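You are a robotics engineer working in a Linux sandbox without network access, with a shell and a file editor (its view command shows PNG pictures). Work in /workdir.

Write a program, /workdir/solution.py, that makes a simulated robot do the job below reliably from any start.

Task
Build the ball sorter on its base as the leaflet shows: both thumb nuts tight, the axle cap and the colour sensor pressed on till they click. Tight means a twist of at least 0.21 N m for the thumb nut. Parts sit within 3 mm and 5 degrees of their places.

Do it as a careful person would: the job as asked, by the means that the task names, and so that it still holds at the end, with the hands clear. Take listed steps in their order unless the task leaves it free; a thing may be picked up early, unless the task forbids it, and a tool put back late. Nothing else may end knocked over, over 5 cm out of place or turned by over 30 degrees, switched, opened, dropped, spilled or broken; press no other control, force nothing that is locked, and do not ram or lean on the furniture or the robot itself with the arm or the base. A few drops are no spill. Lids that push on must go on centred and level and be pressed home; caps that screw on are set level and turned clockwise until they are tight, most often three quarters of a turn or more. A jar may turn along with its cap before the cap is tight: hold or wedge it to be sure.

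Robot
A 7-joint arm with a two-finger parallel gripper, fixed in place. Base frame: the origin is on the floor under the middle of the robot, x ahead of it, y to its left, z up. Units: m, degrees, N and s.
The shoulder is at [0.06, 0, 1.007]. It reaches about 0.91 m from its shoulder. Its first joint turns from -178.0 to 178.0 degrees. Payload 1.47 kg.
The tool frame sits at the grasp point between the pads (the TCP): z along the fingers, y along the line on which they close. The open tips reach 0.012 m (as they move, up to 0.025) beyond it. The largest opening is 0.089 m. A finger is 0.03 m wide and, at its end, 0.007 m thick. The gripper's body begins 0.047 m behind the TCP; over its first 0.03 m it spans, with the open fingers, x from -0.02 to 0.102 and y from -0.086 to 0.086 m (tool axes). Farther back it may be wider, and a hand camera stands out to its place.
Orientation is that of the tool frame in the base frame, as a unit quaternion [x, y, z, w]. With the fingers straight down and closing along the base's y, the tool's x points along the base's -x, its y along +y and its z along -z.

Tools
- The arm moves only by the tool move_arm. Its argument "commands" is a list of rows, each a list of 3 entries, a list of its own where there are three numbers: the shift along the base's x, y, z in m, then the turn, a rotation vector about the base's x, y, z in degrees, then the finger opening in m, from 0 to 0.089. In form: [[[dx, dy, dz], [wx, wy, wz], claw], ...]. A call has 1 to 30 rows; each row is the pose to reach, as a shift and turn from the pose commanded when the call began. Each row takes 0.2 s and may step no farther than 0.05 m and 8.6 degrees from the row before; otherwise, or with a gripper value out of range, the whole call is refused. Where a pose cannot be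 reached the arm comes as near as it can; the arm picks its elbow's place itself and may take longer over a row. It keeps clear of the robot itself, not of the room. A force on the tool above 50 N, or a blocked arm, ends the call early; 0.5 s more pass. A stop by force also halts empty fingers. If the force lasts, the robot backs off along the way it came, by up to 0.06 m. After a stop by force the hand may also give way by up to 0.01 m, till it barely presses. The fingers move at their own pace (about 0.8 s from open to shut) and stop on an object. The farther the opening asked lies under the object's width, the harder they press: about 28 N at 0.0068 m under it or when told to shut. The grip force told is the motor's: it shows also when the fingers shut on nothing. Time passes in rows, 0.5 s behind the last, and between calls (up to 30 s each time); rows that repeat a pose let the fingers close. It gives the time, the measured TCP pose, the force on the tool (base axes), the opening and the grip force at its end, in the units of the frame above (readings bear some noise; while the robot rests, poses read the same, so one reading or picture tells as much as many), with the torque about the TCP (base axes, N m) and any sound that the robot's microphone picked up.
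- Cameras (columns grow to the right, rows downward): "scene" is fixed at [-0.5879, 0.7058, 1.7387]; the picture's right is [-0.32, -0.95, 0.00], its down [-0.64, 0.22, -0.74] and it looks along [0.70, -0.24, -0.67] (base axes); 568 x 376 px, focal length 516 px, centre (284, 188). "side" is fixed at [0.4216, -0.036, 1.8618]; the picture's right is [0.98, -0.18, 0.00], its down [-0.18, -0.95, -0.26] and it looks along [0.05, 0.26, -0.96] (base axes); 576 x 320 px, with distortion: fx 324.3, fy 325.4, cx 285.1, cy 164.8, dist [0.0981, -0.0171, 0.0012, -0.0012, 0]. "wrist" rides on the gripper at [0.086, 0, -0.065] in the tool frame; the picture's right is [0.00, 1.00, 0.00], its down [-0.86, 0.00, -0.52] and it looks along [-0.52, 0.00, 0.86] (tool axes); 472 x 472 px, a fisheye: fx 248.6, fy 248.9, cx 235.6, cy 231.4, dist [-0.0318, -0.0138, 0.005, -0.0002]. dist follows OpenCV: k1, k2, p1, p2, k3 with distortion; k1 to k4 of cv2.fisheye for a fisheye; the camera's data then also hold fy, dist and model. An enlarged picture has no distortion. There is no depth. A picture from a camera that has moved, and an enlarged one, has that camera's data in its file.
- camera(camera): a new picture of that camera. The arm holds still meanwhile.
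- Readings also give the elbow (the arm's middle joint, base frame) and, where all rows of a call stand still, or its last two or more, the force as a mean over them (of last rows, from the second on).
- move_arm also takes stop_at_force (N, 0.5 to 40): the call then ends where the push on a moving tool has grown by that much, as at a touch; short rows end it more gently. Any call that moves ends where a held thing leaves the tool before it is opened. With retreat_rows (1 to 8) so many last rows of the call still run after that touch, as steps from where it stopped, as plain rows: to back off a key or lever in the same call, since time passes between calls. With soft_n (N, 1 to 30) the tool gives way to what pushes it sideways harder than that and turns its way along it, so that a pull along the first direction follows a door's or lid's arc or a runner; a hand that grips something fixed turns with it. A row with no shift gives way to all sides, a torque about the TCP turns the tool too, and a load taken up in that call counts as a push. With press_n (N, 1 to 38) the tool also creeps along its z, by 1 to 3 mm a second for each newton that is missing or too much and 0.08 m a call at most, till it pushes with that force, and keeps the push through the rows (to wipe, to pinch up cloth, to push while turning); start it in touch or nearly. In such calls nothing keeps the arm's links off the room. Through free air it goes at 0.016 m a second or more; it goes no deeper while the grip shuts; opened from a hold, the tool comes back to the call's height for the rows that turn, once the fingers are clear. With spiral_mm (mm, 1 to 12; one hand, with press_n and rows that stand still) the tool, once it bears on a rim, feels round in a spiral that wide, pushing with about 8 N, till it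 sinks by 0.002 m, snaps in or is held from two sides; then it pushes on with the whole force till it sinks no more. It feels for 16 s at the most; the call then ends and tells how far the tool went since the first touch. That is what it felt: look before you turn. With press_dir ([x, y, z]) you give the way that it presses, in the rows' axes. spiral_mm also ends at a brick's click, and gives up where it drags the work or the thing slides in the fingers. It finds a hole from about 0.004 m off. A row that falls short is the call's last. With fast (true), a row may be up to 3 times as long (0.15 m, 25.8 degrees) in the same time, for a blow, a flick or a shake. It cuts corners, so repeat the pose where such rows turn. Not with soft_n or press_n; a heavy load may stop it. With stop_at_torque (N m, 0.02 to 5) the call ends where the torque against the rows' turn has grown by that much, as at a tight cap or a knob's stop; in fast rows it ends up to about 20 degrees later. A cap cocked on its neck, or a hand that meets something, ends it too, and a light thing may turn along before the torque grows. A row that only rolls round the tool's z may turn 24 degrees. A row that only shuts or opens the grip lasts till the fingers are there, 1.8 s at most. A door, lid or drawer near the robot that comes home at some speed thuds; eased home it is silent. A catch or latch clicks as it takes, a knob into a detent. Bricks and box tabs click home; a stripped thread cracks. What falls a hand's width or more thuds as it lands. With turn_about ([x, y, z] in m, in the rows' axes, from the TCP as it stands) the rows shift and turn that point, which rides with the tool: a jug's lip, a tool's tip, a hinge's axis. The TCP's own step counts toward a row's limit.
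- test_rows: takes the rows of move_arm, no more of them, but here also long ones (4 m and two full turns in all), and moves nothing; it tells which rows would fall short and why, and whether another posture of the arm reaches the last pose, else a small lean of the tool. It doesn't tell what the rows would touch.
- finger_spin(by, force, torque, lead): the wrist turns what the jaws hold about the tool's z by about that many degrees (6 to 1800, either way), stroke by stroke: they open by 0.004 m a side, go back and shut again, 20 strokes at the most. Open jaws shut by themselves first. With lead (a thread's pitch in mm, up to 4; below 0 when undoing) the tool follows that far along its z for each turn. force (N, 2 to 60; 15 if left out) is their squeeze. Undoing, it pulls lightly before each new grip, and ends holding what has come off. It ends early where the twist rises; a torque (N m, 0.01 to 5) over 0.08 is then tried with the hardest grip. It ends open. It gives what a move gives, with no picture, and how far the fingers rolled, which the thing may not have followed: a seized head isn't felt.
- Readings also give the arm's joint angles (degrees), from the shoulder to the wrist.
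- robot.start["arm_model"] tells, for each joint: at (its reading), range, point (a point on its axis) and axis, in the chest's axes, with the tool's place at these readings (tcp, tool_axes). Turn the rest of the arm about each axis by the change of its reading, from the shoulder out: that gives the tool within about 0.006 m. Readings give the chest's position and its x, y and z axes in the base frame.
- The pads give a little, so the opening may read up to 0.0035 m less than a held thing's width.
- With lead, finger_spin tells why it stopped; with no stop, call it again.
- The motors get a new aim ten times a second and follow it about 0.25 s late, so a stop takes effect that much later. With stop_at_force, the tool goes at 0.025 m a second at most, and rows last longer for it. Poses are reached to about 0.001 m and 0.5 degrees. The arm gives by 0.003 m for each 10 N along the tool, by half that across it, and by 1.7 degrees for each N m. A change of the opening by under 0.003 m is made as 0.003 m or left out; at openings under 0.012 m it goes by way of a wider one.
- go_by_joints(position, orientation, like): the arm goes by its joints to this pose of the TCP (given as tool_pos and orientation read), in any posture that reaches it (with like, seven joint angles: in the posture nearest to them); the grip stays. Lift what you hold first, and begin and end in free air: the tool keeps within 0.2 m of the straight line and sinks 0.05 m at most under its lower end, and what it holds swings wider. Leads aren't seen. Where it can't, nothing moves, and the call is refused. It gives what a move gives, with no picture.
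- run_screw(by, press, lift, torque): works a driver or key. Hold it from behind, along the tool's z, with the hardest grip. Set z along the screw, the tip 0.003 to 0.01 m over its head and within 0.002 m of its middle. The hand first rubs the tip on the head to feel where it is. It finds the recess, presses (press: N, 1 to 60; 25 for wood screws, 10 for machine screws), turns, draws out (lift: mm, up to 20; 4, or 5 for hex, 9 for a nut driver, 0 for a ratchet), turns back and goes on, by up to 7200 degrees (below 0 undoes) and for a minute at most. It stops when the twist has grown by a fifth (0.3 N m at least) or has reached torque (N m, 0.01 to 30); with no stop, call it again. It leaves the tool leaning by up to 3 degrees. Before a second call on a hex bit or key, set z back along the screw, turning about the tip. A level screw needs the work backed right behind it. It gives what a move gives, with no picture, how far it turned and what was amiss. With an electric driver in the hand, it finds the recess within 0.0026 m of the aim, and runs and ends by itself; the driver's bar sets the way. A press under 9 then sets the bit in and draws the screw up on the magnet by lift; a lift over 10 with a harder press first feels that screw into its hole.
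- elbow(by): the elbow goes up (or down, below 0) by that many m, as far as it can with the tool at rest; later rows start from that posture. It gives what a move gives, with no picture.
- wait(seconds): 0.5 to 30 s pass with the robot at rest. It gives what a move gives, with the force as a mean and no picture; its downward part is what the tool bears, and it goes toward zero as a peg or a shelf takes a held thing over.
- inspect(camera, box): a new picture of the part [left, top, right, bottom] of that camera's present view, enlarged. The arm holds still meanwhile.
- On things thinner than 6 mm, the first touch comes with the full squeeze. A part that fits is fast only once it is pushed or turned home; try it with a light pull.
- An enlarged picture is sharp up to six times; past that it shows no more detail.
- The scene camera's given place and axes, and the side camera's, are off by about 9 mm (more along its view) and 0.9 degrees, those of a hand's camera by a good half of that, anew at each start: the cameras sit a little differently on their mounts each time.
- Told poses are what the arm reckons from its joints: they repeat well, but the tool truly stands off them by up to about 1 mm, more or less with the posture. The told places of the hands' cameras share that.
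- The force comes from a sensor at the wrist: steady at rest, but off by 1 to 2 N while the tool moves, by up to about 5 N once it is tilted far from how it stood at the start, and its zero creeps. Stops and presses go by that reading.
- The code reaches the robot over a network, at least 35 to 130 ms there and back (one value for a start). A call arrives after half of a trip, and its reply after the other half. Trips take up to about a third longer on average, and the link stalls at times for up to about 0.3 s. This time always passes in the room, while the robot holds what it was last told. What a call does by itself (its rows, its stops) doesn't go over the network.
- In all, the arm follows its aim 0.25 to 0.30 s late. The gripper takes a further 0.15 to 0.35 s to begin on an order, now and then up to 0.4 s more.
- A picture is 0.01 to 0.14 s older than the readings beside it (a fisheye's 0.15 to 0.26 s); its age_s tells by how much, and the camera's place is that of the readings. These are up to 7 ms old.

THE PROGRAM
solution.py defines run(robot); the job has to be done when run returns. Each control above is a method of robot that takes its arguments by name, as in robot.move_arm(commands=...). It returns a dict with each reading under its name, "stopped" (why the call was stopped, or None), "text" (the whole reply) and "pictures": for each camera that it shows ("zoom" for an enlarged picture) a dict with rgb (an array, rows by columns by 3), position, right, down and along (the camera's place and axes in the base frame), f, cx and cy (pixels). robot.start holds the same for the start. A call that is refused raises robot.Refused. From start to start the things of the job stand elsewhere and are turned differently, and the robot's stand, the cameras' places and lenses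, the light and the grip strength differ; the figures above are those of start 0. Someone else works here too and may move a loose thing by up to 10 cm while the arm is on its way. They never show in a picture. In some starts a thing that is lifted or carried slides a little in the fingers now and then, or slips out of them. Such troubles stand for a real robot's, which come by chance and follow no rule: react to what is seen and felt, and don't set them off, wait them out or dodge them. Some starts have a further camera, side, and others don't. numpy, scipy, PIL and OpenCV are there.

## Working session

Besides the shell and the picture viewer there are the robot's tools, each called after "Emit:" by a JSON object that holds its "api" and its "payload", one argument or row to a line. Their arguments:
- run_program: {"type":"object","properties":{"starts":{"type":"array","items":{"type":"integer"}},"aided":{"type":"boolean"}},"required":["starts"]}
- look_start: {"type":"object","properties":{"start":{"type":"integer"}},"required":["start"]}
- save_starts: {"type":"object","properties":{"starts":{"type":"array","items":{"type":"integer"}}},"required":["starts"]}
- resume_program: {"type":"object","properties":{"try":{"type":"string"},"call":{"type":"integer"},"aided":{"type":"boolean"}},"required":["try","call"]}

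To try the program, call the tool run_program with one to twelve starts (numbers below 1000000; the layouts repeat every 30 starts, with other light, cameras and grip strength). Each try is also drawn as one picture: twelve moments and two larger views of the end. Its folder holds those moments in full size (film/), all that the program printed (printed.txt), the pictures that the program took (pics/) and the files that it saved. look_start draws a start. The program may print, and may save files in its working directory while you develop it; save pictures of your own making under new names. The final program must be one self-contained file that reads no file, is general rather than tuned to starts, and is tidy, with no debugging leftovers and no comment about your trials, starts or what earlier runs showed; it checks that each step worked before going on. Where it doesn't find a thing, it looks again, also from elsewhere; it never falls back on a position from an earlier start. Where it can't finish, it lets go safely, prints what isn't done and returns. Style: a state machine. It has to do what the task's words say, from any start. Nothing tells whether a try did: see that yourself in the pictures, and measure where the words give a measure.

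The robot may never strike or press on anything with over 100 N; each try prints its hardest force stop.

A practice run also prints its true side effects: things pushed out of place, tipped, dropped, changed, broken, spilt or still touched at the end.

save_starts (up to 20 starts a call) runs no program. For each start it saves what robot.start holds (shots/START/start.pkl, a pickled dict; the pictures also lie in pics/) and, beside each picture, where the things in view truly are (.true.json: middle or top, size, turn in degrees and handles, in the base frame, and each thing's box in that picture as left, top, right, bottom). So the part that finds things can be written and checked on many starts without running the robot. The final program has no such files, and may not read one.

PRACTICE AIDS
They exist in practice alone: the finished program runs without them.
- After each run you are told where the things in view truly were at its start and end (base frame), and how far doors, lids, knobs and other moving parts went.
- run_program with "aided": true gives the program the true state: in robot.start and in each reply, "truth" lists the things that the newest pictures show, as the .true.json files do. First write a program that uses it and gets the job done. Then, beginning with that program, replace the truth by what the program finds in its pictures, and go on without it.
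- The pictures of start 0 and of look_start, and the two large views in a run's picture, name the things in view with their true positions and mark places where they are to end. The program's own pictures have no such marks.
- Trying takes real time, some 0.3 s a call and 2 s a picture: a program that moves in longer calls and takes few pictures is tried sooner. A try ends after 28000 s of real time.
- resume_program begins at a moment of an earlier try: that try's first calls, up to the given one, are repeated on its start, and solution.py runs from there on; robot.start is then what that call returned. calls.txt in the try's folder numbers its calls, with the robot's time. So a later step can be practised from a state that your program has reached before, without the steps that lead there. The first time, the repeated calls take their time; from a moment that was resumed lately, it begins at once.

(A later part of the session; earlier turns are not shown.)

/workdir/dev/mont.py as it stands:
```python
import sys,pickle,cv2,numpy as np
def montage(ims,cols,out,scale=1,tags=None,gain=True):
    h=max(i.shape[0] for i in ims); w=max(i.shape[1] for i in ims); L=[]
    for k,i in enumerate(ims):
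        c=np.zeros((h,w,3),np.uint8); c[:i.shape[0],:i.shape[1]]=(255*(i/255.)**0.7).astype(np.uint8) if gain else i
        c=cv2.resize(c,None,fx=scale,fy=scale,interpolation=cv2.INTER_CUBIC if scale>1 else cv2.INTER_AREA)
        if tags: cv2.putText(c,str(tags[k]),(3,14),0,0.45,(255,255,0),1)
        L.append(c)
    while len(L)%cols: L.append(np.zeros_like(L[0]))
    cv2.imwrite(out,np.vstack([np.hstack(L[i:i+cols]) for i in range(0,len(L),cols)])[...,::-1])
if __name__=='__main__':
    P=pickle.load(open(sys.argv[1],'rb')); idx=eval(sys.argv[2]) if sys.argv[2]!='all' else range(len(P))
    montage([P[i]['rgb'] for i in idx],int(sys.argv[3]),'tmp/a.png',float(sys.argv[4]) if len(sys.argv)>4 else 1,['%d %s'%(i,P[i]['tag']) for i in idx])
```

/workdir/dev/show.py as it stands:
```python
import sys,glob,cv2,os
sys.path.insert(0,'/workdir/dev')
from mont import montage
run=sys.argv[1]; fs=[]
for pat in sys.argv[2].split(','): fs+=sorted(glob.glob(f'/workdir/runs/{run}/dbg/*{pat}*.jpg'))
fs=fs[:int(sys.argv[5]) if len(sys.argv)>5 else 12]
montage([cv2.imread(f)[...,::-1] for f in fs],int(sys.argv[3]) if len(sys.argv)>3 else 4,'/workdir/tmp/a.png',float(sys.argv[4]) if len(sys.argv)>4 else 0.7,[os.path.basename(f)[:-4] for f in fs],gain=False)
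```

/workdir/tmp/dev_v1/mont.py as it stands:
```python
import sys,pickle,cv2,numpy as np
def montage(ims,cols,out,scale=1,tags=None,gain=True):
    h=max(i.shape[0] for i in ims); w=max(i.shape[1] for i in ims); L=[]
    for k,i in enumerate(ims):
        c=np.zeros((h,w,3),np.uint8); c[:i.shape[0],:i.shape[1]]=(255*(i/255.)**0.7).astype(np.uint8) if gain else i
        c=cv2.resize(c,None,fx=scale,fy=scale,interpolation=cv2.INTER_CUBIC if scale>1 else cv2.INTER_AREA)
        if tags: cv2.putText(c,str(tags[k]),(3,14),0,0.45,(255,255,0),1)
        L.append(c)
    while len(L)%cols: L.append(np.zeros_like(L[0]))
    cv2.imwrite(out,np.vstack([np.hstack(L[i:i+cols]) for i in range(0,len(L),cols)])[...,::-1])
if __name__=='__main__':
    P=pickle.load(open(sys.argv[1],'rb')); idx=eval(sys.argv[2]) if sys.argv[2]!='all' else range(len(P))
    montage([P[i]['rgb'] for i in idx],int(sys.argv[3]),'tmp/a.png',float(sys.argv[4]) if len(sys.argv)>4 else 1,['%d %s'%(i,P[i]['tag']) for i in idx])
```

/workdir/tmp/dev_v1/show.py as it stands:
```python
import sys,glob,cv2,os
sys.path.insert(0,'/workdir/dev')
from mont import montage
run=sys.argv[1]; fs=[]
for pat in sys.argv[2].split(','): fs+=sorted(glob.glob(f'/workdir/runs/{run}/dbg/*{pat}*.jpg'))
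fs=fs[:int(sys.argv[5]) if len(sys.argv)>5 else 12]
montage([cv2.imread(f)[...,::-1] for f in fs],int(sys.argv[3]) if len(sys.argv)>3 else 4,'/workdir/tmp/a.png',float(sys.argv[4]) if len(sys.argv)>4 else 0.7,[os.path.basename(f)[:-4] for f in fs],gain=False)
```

Emit:
{"api": "run_program", "payload": {
  "starts": [13,10,3,9,11,15],
  "aided": true
}}

```text
start 13: the program ran to its end; ended at 755 s after 320 calls; force stops 0; side effects: none; picture: runs/022_start13/film.png
truly, at the start (base frame, m): motor middle [0.347, 0.101, 0.763], turned 90.0 degrees; small gear middle [0.414, 0.359, 0.75], turned -18.0 degrees; large gear middle [0.325, 0.173, 0.761], turned 150.0 degrees; chute middle [0.379, 0.46, 0.769], turned 99.0 degrees; catch cup middle [0.415, -0.512, 0.754], turned 97.0 degrees; chute middle [0.463, 0.254, 0.769], turned 96.0 degrees; catch cup middle [0.473, -0.258, 0.754], turned 7.0 degrees; chute middle [0.546, 0.265, 0.769], turned 71.0 degrees; catch cup middle [0.386, -0.387, 0.754], turned -111.0 degrees; pillar middle [0.414, 0.151, 0.771], turned 84.0 degrees; pillar middle [0.333, 0.362, 0.771], turned -25.0 degrees; deck plate middle [0.597, -0.411, 0.765], turned 3.0 degrees; pocket disc middle [0.586, 0.15, 0.754], turned -85.0 degrees; feed tube middle [0.397, -0.271, 0.763], turned -157.0 degrees; hopper middle [0.675, -0.021, 0.761], turned -111.0 degrees; sensor bracket middle [0.629, -0.209, 0.76], turned -173.0 degrees
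truly, at the end (base frame, m): motor middle [0.558, -0.071, 0.775], turned 90.0 degrees; small gear middle [0.557, -0.071, 0.791], turned -72.0 degrees; large gear middle [0.515, -0.071, 0.802], turned 112.0 degrees; chute middle [0.472, -0.018, 0.781], turned 130.0 degrees; catch cup middle [0.415, -0.512, 0.754], turned 97.0 degrees; chute middle [0.447, -0.07, 0.781], turned 180.0 degrees; catch cup middle [0.473, -0.258, 0.754], turned 7.0 degrees; chute middle [0.571, 0.187, 0.766], turned 17.0 degrees; catch cup middle [0.386, -0.387, 0.754], turned -111.0 degrees; pillar middle [0.414, 0.151, 0.771], turned 84.0 degrees; pillar middle [0.333, 0.362, 0.771], turned -25.0 degrees; deck plate middle [0.597, -0.411, 0.765], turned 3.0 degrees; pocket disc middle [0.587, 0.15, 0.754], turned -85.0 degrees; feed tube middle [0.397, -0.271, 0.763], turned -157.0 degrees; hopper middle [0.675, -0.021, 0.761], turned -111.0 degrees; sensor bracket middle [0.629, -0.209, 0.76], turned -173.0 degrees
Stopped: it was not found
Not done: blue chute, red cup, green cup, blue cup, pillar, pillar, deck plate, thumb nut, thumb nut, pocket disc, axle cap, sensor bracket, colour sensor, feed tube, hopper

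start 10: the program ran to its end; ended at 1342 s after 560 calls; force stops 0; side effects: none; picture: runs/022_start10/film.png
truly, at the start (base frame, m): motor middle [0.135, 0.534, 0.763], turned 38.0 degrees; small gear middle [0.052, 0.587, 0.75], turned 93.0 degrees; large gear middle [0.101, 0.64, 0.761], turned -144.0 degrees; chute middle [0.501, 0.534, 0.769], turned -60.0 degrees; catch cup middle [0.475, 0.172, 0.754], turned 101.0 degrees; chute middle [0.248, 0.554, 0.769], turned 71.0 degrees; catch cup middle [0.347, 0.243, 0.754], turned -62.0 degrees; chute middle [0.283, 0.504, 0.769], turned 33.0 degrees; catch cup middle [0.743, 0.161, 0.754], turned 83.0 degrees; pillar middle [0.112, 0.75, 0.771], turned -134.0 degrees; pillar middle [0.314, 0.795, 0.771], turned 46.0 degrees; deck plate middle [0.625, 0.283, 0.764], turned -136.0 degrees; pocket disc middle [0.364, 0.654, 0.754], turned -90.0 degrees; feed tube middle [0.647, -0.006, 0.763], turned 163.0 degrees; hopper middle [0.259, 0.748, 0.761], turned 70.0 degrees; sensor bracket middle [0.592, 0.47, 0.76], turned 119.0 degrees
truly, at the end (base frame, m): motor middle [0.48, 0.451, 0.775], turned 45.0 degrees; small gear middle [0.48, 0.451, 0.791], turned 47.0 degrees; large gear middle [0.449, 0.421, 0.802], turned 174.0 degrees; chute middle [0.382, 0.427, 0.781], turned 175.0 degrees; catch cup middle [0.325, 0.432, 0.766], turned 96.0 degrees; chute middle [0.402, 0.373, 0.781], turned -135.0 degrees; catch cup middle [0.361, 0.332, 0.766], turned -62.0 degrees; chute middle [0.455, 0.354, 0.781], turned -85.0 degrees; catch cup middle [0.46, 0.296, 0.766], turned 149.0 degrees; pillar middle [0.38, 0.49, 0.783], turned -164.0 degrees; pillar middle [0.518, 0.352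, 0.783], turned -42.0 degrees; deck plate middle [0.457, 0.428, 0.825], turned -45.0 degrees; pocket disc middle [0.449, 0.421, 0.837], turned -145.0 degrees; feed tube middle [0.46, 0.477, 0.845], turned -100.0 degrees; hopper middle [0.457, 0.458, 0.875], turned 47.0 degrees; sensor bracket middle [0.521, 0.434, 0.842], turned -170.0 degrees

start 3: the program ran to its end; ended at 1842 s after 759 calls; force stops 0; side effects: none; picture: runs/022_start3/film.png
truly, at the start (base frame, m): motor middle [0.387, 0.407, 0.763], turned -102.0 degrees; small gear middle [0.302, 0.366, 0.75], turned 160.0 degrees; large gear middle [0.235, 0.562, 0.761], turned 158.0 degrees; chute middle [0.427, 0.152, 0.769], turned 167.0 degrees; catch cup middle [0.734, -0.097, 0.754], turned -119.0 degrees; chute middle [0.265, 0.478, 0.769], turned 15.0 degrees; catch cup middle [0.715, 0.05, 0.754], turned 50.0 degrees; chute middle [0.616, 0.445, 0.769], turned -94.0 degrees; catch cup middle [0.656, -0.003, 0.754], turned -131.0 degrees; pillar middle [0.207, 0.385, 0.771], turned 73.0 degrees; pillar middle [0.338, 0.507, 0.771], turned -143.0 degrees; deck plate middle [0.861, 0.145, 0.765], turned -38.0 degrees; pocket disc middle [0.48, 0.557, 0.754], turned 119.0 degrees; feed tube middle [0.756, -0.025, 0.763], turned 119.0 degrees; hopper middle [0.139, 0.476, 0.761], turned 31.0 degrees; sensor bracket middle [0.378, 0.688, 0.76], turned -58.0 degrees
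truly, at the end (base frame, m): motor middle [0.585, 0.345, 0.775], turned -135.0 degrees; small gear middle [0.586, 0.345, 0.791], turned 138.0 degrees; large gear middle [0.555, 0.314, 0.802], turned 108.0 degrees; chute middle [0.488, 0.32, 0.781], turned 175.0 degrees; catch cup middle [0.431, 0.325, 0.766], turned -125.0 degrees; chute middle [0.508, 0.267, 0.781], turned -135.0 degrees; catch cup middle [0.467, 0.226, 0.766], turned 79.0 degrees; chute middle [0.56, 0.248, 0.781], turned -85.0 degrees; catch cup middle [0.565, 0.19, 0.766], turned -51.0 degrees; pillar middle [0.486, 0.384, 0.783], turned 43.0 degrees; pillar middle [0.624, 0.245, 0.783], turned -166.0 degrees; deck plate middle [0.563, 0.322, 0.825], turned -45.0 degrees; pocket disc middle [0.555, 0.315, 0.837], turned 125.0 degrees; feed tube middle [0.756, -0.025, 0.763], turned 119.0 degrees; hopper middle [0.139, 0.476, 0.761], turned 31.0 degrees; sensor bracket middle [0.627, 0.327, 0.842], turned -170.0 degrees
Stopped: no try at it succeeded
Not done: colour sensor, feed tube, hopper

start 9: the program ran to its end; ended at 1348 s after 583 calls; force stops 0; side effects: none; picture: runs/022_start9/film.png
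truly, at the start (base frame, m): motor middle [0.323, 0.443, 0.763], turned 140.0 degrees; small gear middle [0.142, 0.664, 0.75], turned -16.0 degrees; large gear middle [0.336, 0.308, 0.761], turned 70.0 degrees; chute middle [0.103, 0.597, 0.769], turned -37.0 degrees; catch cup middle [0.67, -0.02, 0.754], turned -28.0 degrees; chute middle [0.48, 0.572, 0.769], turned -85.0 degrees; catch cup middle [0.612, 0.039, 0.754], turned 149.0 degrees; chute middle [0.414, 0.528, 0.769], turned 1.0 degrees; catch cup middle [0.707, 0.277, 0.754], turned 80.0 degrees; pillar middle [0.244, 0.42, 0.771], turned 55.0 degrees; pillar middle [0.214, 0.612, 0.771], turned 21.0 degrees; deck plate middle [0.894, 0.03, 0.751], turned -178.0 degrees; pocket disc middle [0.364, 0.652, 0.754], turned 155.0 degrees; feed tube middle [0.63, 0.184, 0.763], turned -12.0 degrees; hopper middle [0.22, 0.49, 0.761], turned 119.0 degrees; sensor bracket middle [0.569, 0.566, 0.76], turned 130.0 degrees
truly, at the end (base frame, m): motor middle [0.585, 0.416, 0.775], turned 135.0 degrees; small gear middle [0.585, 0.416, 0.791], turned -49.0 degrees; large gear middle [0.555, 0.386, 0.802], turned 55.0 degrees; chute middle [0.487, 0.391, 0.781], turned 175.0 degrees; catch cup middle [0.43, 0.396, 0.766], turned -33.0 degrees; chute middle [0.508, 0.338, 0.781], turned -135.0 degrees; catch cup middle [0.466, 0.297, 0.766], turned 179.0 degrees; chute middle [0.561, 0.318, 0.781], turned -85.0 degrees; catch cup middle [0.567, 0.261, 0.766], turned 129.0 degrees; pillar middle [0.486, 0.455, 0.783], turned 40.0 degrees; pillar middle [0.625, 0.316, 0.783], turned -24.0 degrees; deck plate middle [0.562, 0.393, 0.825], turned -45.0 degrees; pocket disc middle [0.555, 0.386, 0.837], turned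 125.0 degrees; feed tube middle [0.565, 0.443, 0.845], turned -100.0 degrees; hopper middle [0.562, 0.426, 0.876], turned 80.0 degrees; sensor bracket middle [0.627, 0.399, 0.842], turned -173.0 degrees

start 11: the program ran to its end; ended at 1014 s after 533 calls; force stops 0; side effects: none; picture: runs/022_start11/film.png
truly, at the start (base frame, m): motor middle [0.282, 0.341, 0.763], turned -79.0 degrees; small gear middle [0.406, 0.181, 0.75], turned -28.0 degrees; large gear middle [0.192, 0.589, 0.761], turned -21.0 degrees; chute middle [0.362, 0.75, 0.769], turned 30.0 degrees; catch cup middle [0.714, -0.066, 0.754], turned -161.0 degrees; chute middle [0.296, 0.278, 0.769], turned -131.0 degrees; catch cup middle [0.809, -0.052, 0.754], turned -101.0 degrees; chute middle [0.326, 0.448, 0.769], turned -173.0 degrees; catch cup middle [0.658, -0.001, 0.754], turned 9.0 degrees; pillar middle [0.269, 0.484, 0.771], turned -107.0 degrees; pillar middle [0.4, 0.499, 0.771], turned 177.0 degrees; deck plate middle [0.848, 0.205, 0.765], turned -41.0 degrees; pocket disc middle [0.495, 0.545, 0.754], turned -46.0 degrees; feed tube middle [0.664, 0.093, 0.763], turned -141.0 degrees; hopper middle [0.406, 0.628, 0.761], turned -152.0 degrees; sensor bracket middle [0.28, 0.592, 0.76], turned 142.0 degrees
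truly, at the end (base frame, m): motor middle [0.587, 0.34, 0.775], turned -135.0 degrees; small gear middle [0.587, 0.34, 0.791], turned -11.0 degrees; large gear middle [0.557, 0.31, 0.802], turned -64.0 degrees; chute middle [0.49, 0.315, 0.781], turned 175.0 degrees; catch cup middle [0.433, 0.32, 0.766], turned -151.0 degrees; chute middle [0.51, 0.262, 0.781], turned -135.0 degrees; catch cup middle [0.469, 0.222, 0.766], turned -59.0 degrees; chute middle [0.563, 0.243, 0.781], turned -85.0 degrees; catch cup middle [0.568, 0.186, 0.766], turned 45.0 degrees; pillar middle [0.488, 0.379, 0.783], turned -121.0 degrees; pillar middle [0.626, 0.241, 0.783], turned 147.0 degrees; deck plate middle [0.567, 0.319, 0.839], turned -45.0 degrees; pocket disc middle [0.495, 0.545, 0.754], turned -46.0 degrees; feed tube middle [0.664, 0.093, 0.763], turned -141.0 degrees; hopper middle [0.406, 0.628, 0.761], turned -152.0 degrees; sensor bracket middle [0.28, 0.592, 0.76], turned 142.0 degrees
Stopped: it was not found
Not done: deck plate, thumb nut, thumb nut, pocket disc, axle cap, sensor bracket, colour sensor, feed tube, hopper

start 15: the program ran to its end; ended at 1382 s after 568 calls; force stops 0; side effects: none; picture: runs/022_start15/film.png
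truly, at the start (base frame, m): motor middle [0.357, 0.202, 0.763], turned -23.0 degrees; small gear middle [0.422, 0.415, 0.75], turned 88.0 degrees; large gear middle [0.249, 0.632, 0.761], turned -104.0 degrees; chute middle [0.375, 0.337, 0.769], turned 14.0 degrees; catch cup middle [0.727, -0.14, 0.754], turned -128.0 degrees; chute middle [0.192, 0.411, 0.769], turned -28.0 degrees; catch cup middle [0.497, 0.089, 0.754], turned 37.0 degrees; chute middle [0.402, 0.497, 0.769], turned 96.0 degrees; catch cup middle [0.656, -0.043, 0.754], turned 140.0 degrees; pillar middle [0.277, 0.37, 0.771], turned -30.0 degrees; pillar middle [0.477, 0.45, 0.771], turned 81.0 degrees; deck plate middle [0.858, 0.143, 0.765], turned -43.0 degrees; pocket disc middle [0.581, 0.573, 0.754], turned -142.0 degrees; feed tube middle [0.558, 0.013, 0.763], turned 144.0 degrees; hopper middle [0.386, 0.616, 0.761], turned 26.0 degrees; sensor bracket middle [0.756, 0.26, 0.76], turned -157.0 degrees
truly, at the end (base frame, m): motor middle [0.621, 0.31, 0.775], turned -45.0 degrees; small gear middle [0.621, 0.31, 0.791], turned 66.0 degrees; large gear middle [0.591, 0.279, 0.802], turned -146.0 degrees; chute middle [0.523, 0.285, 0.781], turned 175.0 degrees; catch cup middle [0.467, 0.29, 0.766], turned -103.0 degrees; chute middle [0.543, 0.232, 0.781], turned -135.0 degrees; catch cup middle [0.503, 0.191, 0.766], turned 51.0 degrees; chute middle [0.596, 0.212, 0.781], turned -85.0 degrees; catch cup middle [0.602, 0.154, 0.766], turned 53.0 degrees; pillar middle [0.522, 0.349, 0.783], turned -60.0 degrees; pillar middle [0.66, 0.21, 0.783], turned 51.0 degrees; deck plate middle [0.598, 0.286, 0.825], turned -45.0 degrees; pocket disc middle [0.591, 0.279, 0.837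], turned -145.0 degrees; feed tube middle [0.6, 0.335, 0.845], turned -100.0 degrees; hopper middle [0.597, 0.316, 0.876], turned 1.0 degrees; sensor bracket middle [0.662, 0.291, 0.842], turned -170.0 degrees
```

```bash
cd /workdir; grep -n "blue chute" runs/022_start13/log.txt | cut -c1-220 | head -30; grep -A0 -n '  ! ' runs/022_start13/log.txt | cut -c1-200 | head; echo; grep "deck" runs/022_start11/log.txt | cut -c1-230 | head -50
```

```text
42:  352 blue chute: at [0.545 0.264 0.769] tilt 0  [('blue chute', 0.7)] TRUE d [0.9, 1.0, -0.3] tilt 0
43:  352 blue chute: grasp blue chute direct w 24 cost 2.7 lean 0 roll 43
44:  358 blue chute: pre (0.4 -0.1 0.0 | 0.0 0.0 0.0) sup 0.82 J [16.2, 24.5, 13.7, 106.6, -7.3, 49.9, -37.7]
45:  368 blue chute: DROPPED at [-0.216  0.043  0.028] stopped in row 9: the held thing left the tool; the commanded pose is now the measured one
49:  419 blue chute: go failed stopped in row 2: the arm was blocked; the commanded pose is now the measured one (-274.3 137.3 -93.0 | -10.3 29.6 11.0) [-68.0, 50.8, -13.4, 52.6, 71.0, 90.3, -103.4]
50:  419 blue chute: unwind [-68.0, 50.8, -13.4, 52.6, 71.0, 90.3, -103.4]
63:  451 blue chute: search []
82:  544 blue chute: search []
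102:  632 blue chute: search []
113:  700 blue chute: go failed stopped in row 2: the arm was blocked; the commanded pose is now the measured one (-273.4 138.6 -94.5 | -10.6 29.8 10.9) [-64.1, 51.7, -22.3, 52.6, 77.9, 93.1, -104.2]
114:  700 blue chute: unwind [-64.1, 51.7, -22.3, 52.6, 77.9, 93.1, -104.2]
127:  733 blue chute: search []
46:  417    ! the wrist leant on something, up to 9 N
47:  418    ! the wrist leant on something, up to 26 N
48:  419    ! the wrist leant on something, up to 64 N / hardest press of base, trunk or arm so far: 47 N / stops so far: 1
--
51:  422    ! the wrist leant on something, up to 12 N / hardest press of base, trunk or arm so far: 47 N / stops so far: 1
52:  424    ! hardest press of base, trunk or arm so far: 47 N / stops so far: 1
53:  428    ! hardest press of base, trunk or arm so far: 47 N / stops so far: 1
54:  430    ! hardest press of base, trunk or arm so far: 47 N / stops so far: 1
55:  432    ! hardest press of base, trunk or arm so far: 47 N / stops so far: 1
56:  435    ! hardest press of base, trunk or arm so far: 47 N / stops so far: 1

  615 deck plate: at [0.847 0.203 0.765] tilt 0 free [('deck plate', 0.71)] TRUE d [1.5, 2.4, 0.4] tilt 0
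  615 deck plate: grasp deck plate direct w 44 cost 10.0 lean 40 roll -78
  623 deck plate: pre (-1.2 0.4 -0.0 | -0.0 0.0 0.0) sup 0.52 J [33.2, 61.0, -9.3, 56.5, -36.5, 54.2, 90.5]
  634 deck plate: held (-3.1 2.8 -0.0 | 0.0 -0.0 -0.4) sup 0.09 TRUE d [14.8, 5.7, -18.2] tilt 17
  634 deck plate: slid? (-3.8 -2.4 1.8 | -0.1 -14.9 -0.3) sup 0.12 TRUE d [13.4, 0.1, 4.0] tilt 17
  640 deck plate: insert entry 47.0 (12.6 -0.9 -16.2 | 0.4 -0.2 0.0) F [-0.3, 0.4, -1.9] stopped in row 17: t base (-0.5 -0.2 -0.1 | 0.0 0.0 -0.0) 0.62
  643 deck plate: probe -1 0 (12.5 -1.2 -15.8 | 0.2 0.1 -0.0)
  647 deck plate: probe 1 0 (13.3 -2.1 -15.2 | -0.0 0.3 0.4)
  651 deck plate: probe 0 1 (12.3 -2.8 -15.0 | 0.4 -0.1 0.5)
  654 deck plate: probe 0 -1 (13.4 0.5 -15.9 | 0.1 0.4 0.0)
  659 deck plate: probe -2 0 (5.1 -1.8 -11.6 | 0.2 -0.1 -0.1)
  662 deck plate: probe 2 0 (5.4 -1.1 -11.4 | 0.6 0.0 -0.0)
  669 deck plate: spiral (4.2 0.6 -10.3 | 1.9 0.1 1.8)
  669 deck plate: held (5.0 -1.4 0.0 | 0.0 0.1 -1.6) sup 0.18 TRUE d [2.0, -0.1, -2.3] tilt 18
  669 deck plate: slid? (3.3 -2.0 -0.5 | 0.3 13.9 -2.0) sup 0.22 TRUE d [3.8, -2.8, -20.8] tilt 18
  674 deck plate: held (3.8 -0.2 0.0 | -0.0 0.1 0.2) sup 0.09 TRUE d [2.9, 3.5, -25.3] tilt 28
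  674 deck plate: slid? (-4.9 4.6 1.1 | -0.0 9.3 -0.0) sup 0.15 TRUE d [10.7, 2.2, -31.6] tilt 28
  680 deck plate: insert entry 47.0 (2.0 -1.9 -13.9 | 0.4 -0.0 0.9) F [1.5, 1.2, -1.8] stopped in row 19: t base (-0.1 -0.5 0.2 | 0.0 0.0 0.0) 0.60
  684 deck plate: probe -1 0 (7.0 0.4 -10.3 | 0.3 -0.1 0.2)
  687 deck plate: probe 1 0 (7.4 0.3 -10.3 | 0.0 -0.2 0.0)
  690 deck plate: probe 0 1 (7.5 -0.2 -10.5 | -0.0 -0.1 0.2)
  694 deck plate: probe 0 -1 (7.9 0.3 -10.4 | 0.4 0.4 -0.0)
  698 deck plate: probe -2 0 (7.8 0.4 -10.4 | 0.1 0.1 0.1)
  701 deck plate: probe 2 0 (8.9 -0.3 -11.2 | 0.1 -0.2 0.2)
  713 deck plate: DROPPED at [-0.002 -0.005  0.085] None
  751 deck plate: go failed None (115.6 -222.0 135.0 | -16.8 -38.7 67.7) [3.7, 57.5, -15.9, 22.9, 41.2, 96.4, 2.7]
  779 deck plate: search []
  829 deck plate: go failed None (11.7 96.0 -101.2 | -0.0 -26.1 6.1) [47.3, 60.7, -46.2, 28.3, 0.6, 90.0, 84.6]
  851 deck plate: unwind [131.9, -16.6, -100.9, 98.0, -47.7, 79.8, 93.7]
  860 deck plate: search []
  926 deck plate: search []
  970 deck plate: go failed None (115.7 -222.4 134.9 | -16.7 -38.8 67.6) [-0.4, 56.1, 4.2, 25.1, 23.7, 93.4, 5.4]
  998 deck plate: search []
```

```bash
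cd /workdir && awk '/axle cap: verify/{f=1} f' runs/022_start3/log.txt | cut -c1-200 | head -60
```

```text
 1270 axle cap: verify (0.0 -0.1 0.0 | 0.0 0.0 -0.0) sup 0.66 
 1280 sensor bracket: at [0.377 0.687 0.76 ] tilt 0  [('sensor bracket', 0.44)] TRUE d [0.7, 1.0, -0.1] tilt 0
 1280 sensor bracket: grasp sensor bracket direct w 22 cost 5.3 lean 24 roll 66
 1285 sensor bracket: pre (-0.2 0.2 0.0 | 0.0 0.0 -0.0) sup 0.65 J [42.8, 66.6, 37.5, 50.5, -14.6, 57.6, -58.5]
 1297 sensor bracket: held (-0.4 0.3 -0.2 | 0.0 0.1 -0.2) sup 0.71 TRUE d [1.0, 1.1, -0.3] tilt 0
 1297 sensor bracket: slid? (-0.1 0.3 -0.4 | 0.0 0.0 -0.2) sup 0.73 TRUE d [0.9, 1.1, -0.6] tilt 0
 1304 sensor bracket: insert entry 15.0 (0.2 -0.6 0.1 | -0.1 0.1 0.2) F [-4.3, -1.5, 9.9]  base (-0.1 -0.5 -0.5 | 0.0 0.0 0.0) 0.71
 1307 sensor bracket: verify (-0.3 0.2 0.0 | 0.0 0.0 -0.3) sup 0.59 TRUE d [0.1, 1.2, 0.2] tilt 0
 1315 colour sensor: at [0.669 0.396 0.751] tilt 0  [('colour sensor', 0.66)] 
 1315 colour sensor: no grasp
 1339 colour sensor: at [0.669 0.396 0.751] tilt 0  [('colour sensor', 0.62)] 
 1339 colour sensor: no grasp
 1375 colour sensor: at [0.669 0.396 0.751] tilt 0  [('colour sensor', 0.55)] 
 1375 colour sensor: no grasp
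 1411 colour sensor: at [0.669 0.397 0.751] tilt 0  [('colour sensor', 0.53)] 
 1411 colour sensor: no grasp
 1447 colour sensor: at [0.669 0.396 0.751] tilt 0  [('colour sensor', 0.53)] 
 1447 colour sensor: no grasp
 1483 colour sensor: at [0.669 0.397 0.751] tilt 0  [('colour sensor', 0.54)] 
 1483 colour sensor: no grasp
 1517 colour sensor: at [0.669 0.397 0.751] tilt 0  [('colour sensor', 0.6)] 
 1517 colour sensor: no grasp
 1552 colour sensor: at [0.669 0.397 0.751] tilt 0  [('colour sensor', 0.64)] 
 1552 colour sensor: no grasp
 1587 colour sensor: at [0.669 0.396 0.751] tilt 0  [('colour sensor', 0.56)] 
 1587 colour sensor: no grasp
 1621 colour sensor: at [0.669 0.396 0.751] tilt 0  [('colour sensor', 0.53)] 
 1621 colour sensor: no grasp
 1656 colour sensor: at [0.668 0.397 0.751] tilt 0  [('colour sensor', 0.6)] 
 1656 colour sensor: no grasp
 1690 colour sensor: at [0.669 0.396 0.751] tilt 0  [('colour sensor', 0.62)] 
 1690 colour sensor: no grasp
 1724 colour sensor: at [0.669 0.396 0.751] tilt 0  [('colour sensor', 0.62)] 
 1724 colour sensor: no grasp
 1758 colour sensor: at [0.669 0.396 0.751] tilt 0  [('colour sensor', 0.55)] 
 1758 colour sensor: no grasp
 1792 colour sensor: at [0.669 0.397 0.751] tilt 0  [('colour sensor', 0.61)] 
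 1792 colour sensor: no grasp
 1826 colour sensor: at [0.669 0.397 0.751] tilt 0  [('colour sensor', 0.66)] 
 1826 colour sensor: no grasp
```

View /workdir/runs/022_start3/film.png

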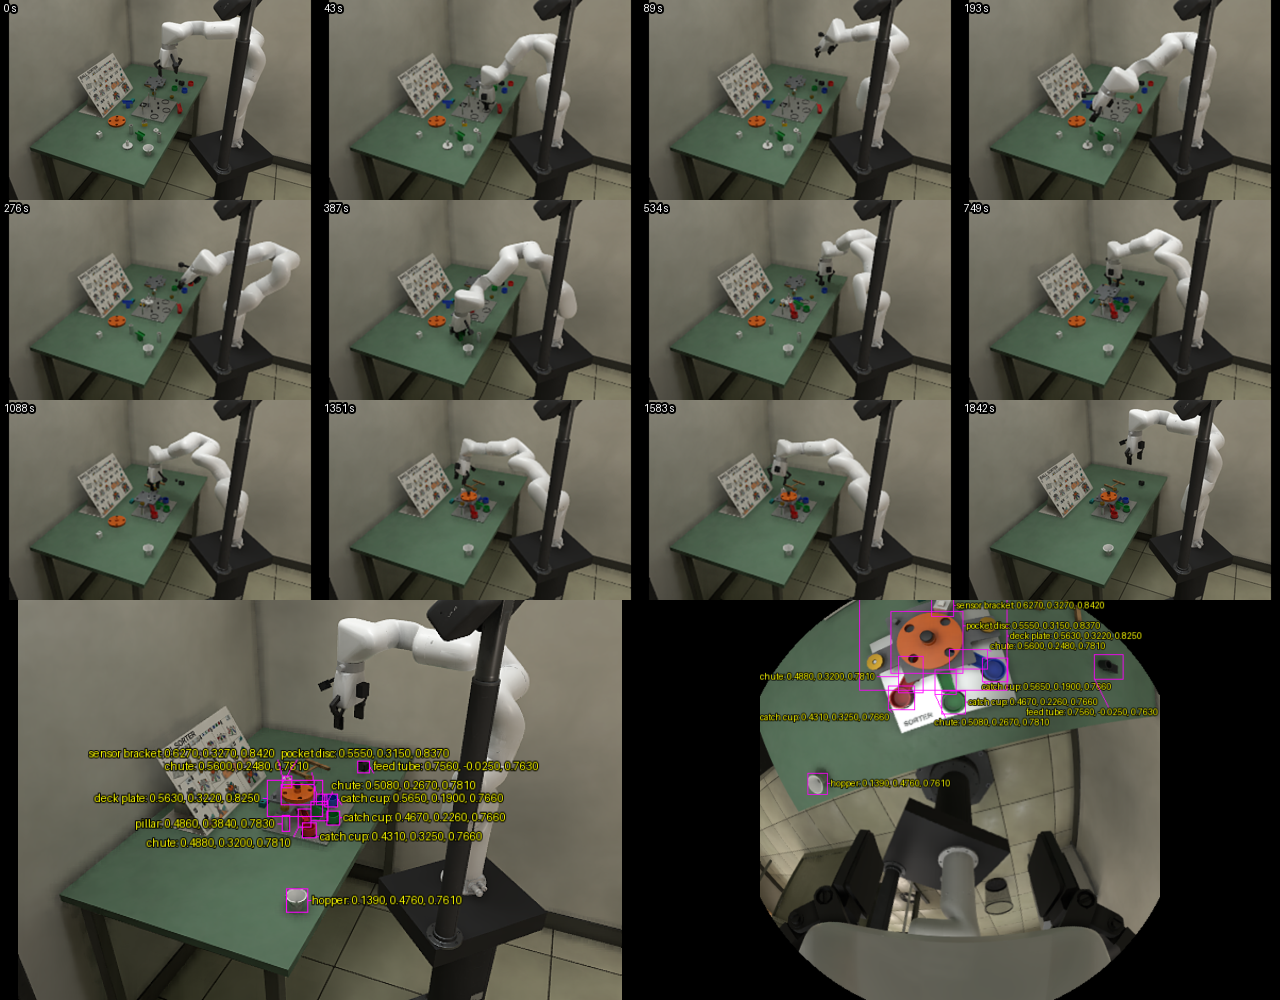

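```bash
cd /workdir && python3 dev/show.py 022_start3 coloursensor_locate 3 0.8 6; ls runs/022_start13/dbg | grep -i blue | grep jpg | tr '\n' ' '; cat runs/022_start13/printed.txt | head -20
```

```text
030_bluechute_locate.jpg 031_bluechute_locate.jpg 032_bluechute_pregrasp.jpg 033_bluechute_search.jpg 034_bluechute_search.jpg 035_bluechute_hunt.jpg 036_bluechute_hunt.jpg 037_bluechute_hunt.jpg 038_bluechute_search.jpg 039_bluechute_search.jpg 040_bluechute_hunt.jpg 041_bluechute_hunt.jpg 042_bluechute_hunt.jpg 043_bluechute_search.jpg 044_bluechute_search.jpg 045_bluechute_hunt.jpg 046_bluechute_hunt.jpg 047_bluechute_hunt.jpg 048_bluechute_search.jpg 049_bluechute_search.jpg 050_bluechute_hunt.jpg 051_bluechute_hunt.jpg 052_bluechute_hunt.jpg Stopped: it was not found
Not done: blue chute, red cup, green cup, blue cup, pillar, pillar, deck plate, thumb nut, thumb nut, pocket disc, axle cap, sensor bracket, colour sensor, feed tube, hopper
```

View /workdir/tmp/a.png

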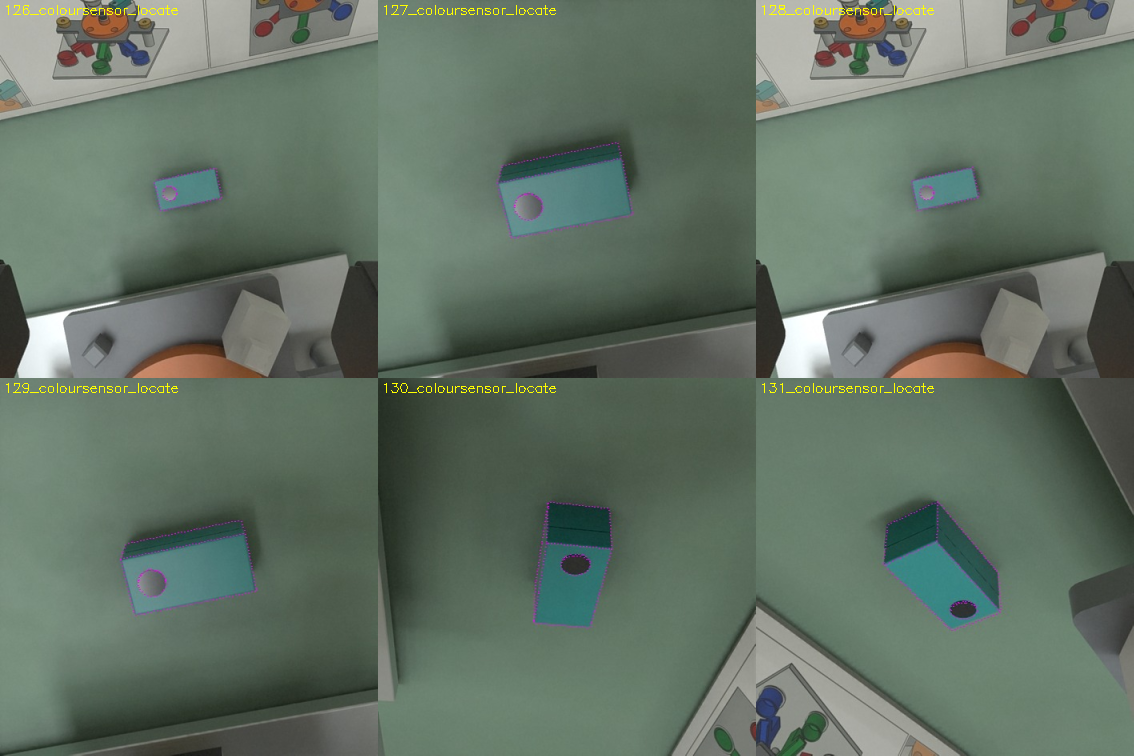

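```bash
cd /workdir && python3 dev/show.py 022_start13 033_,034_,035_,036_,037_,041_ 3 0.8 6; cp tmp/a.png tmp/b.png; python3 dev/show.py 022_start11 deckplate_locate,deckplate_pregrasp,deckplate_held,deckplate_hover,deckplate_hunt 4 0.6 12
```

```text
(no output)
```

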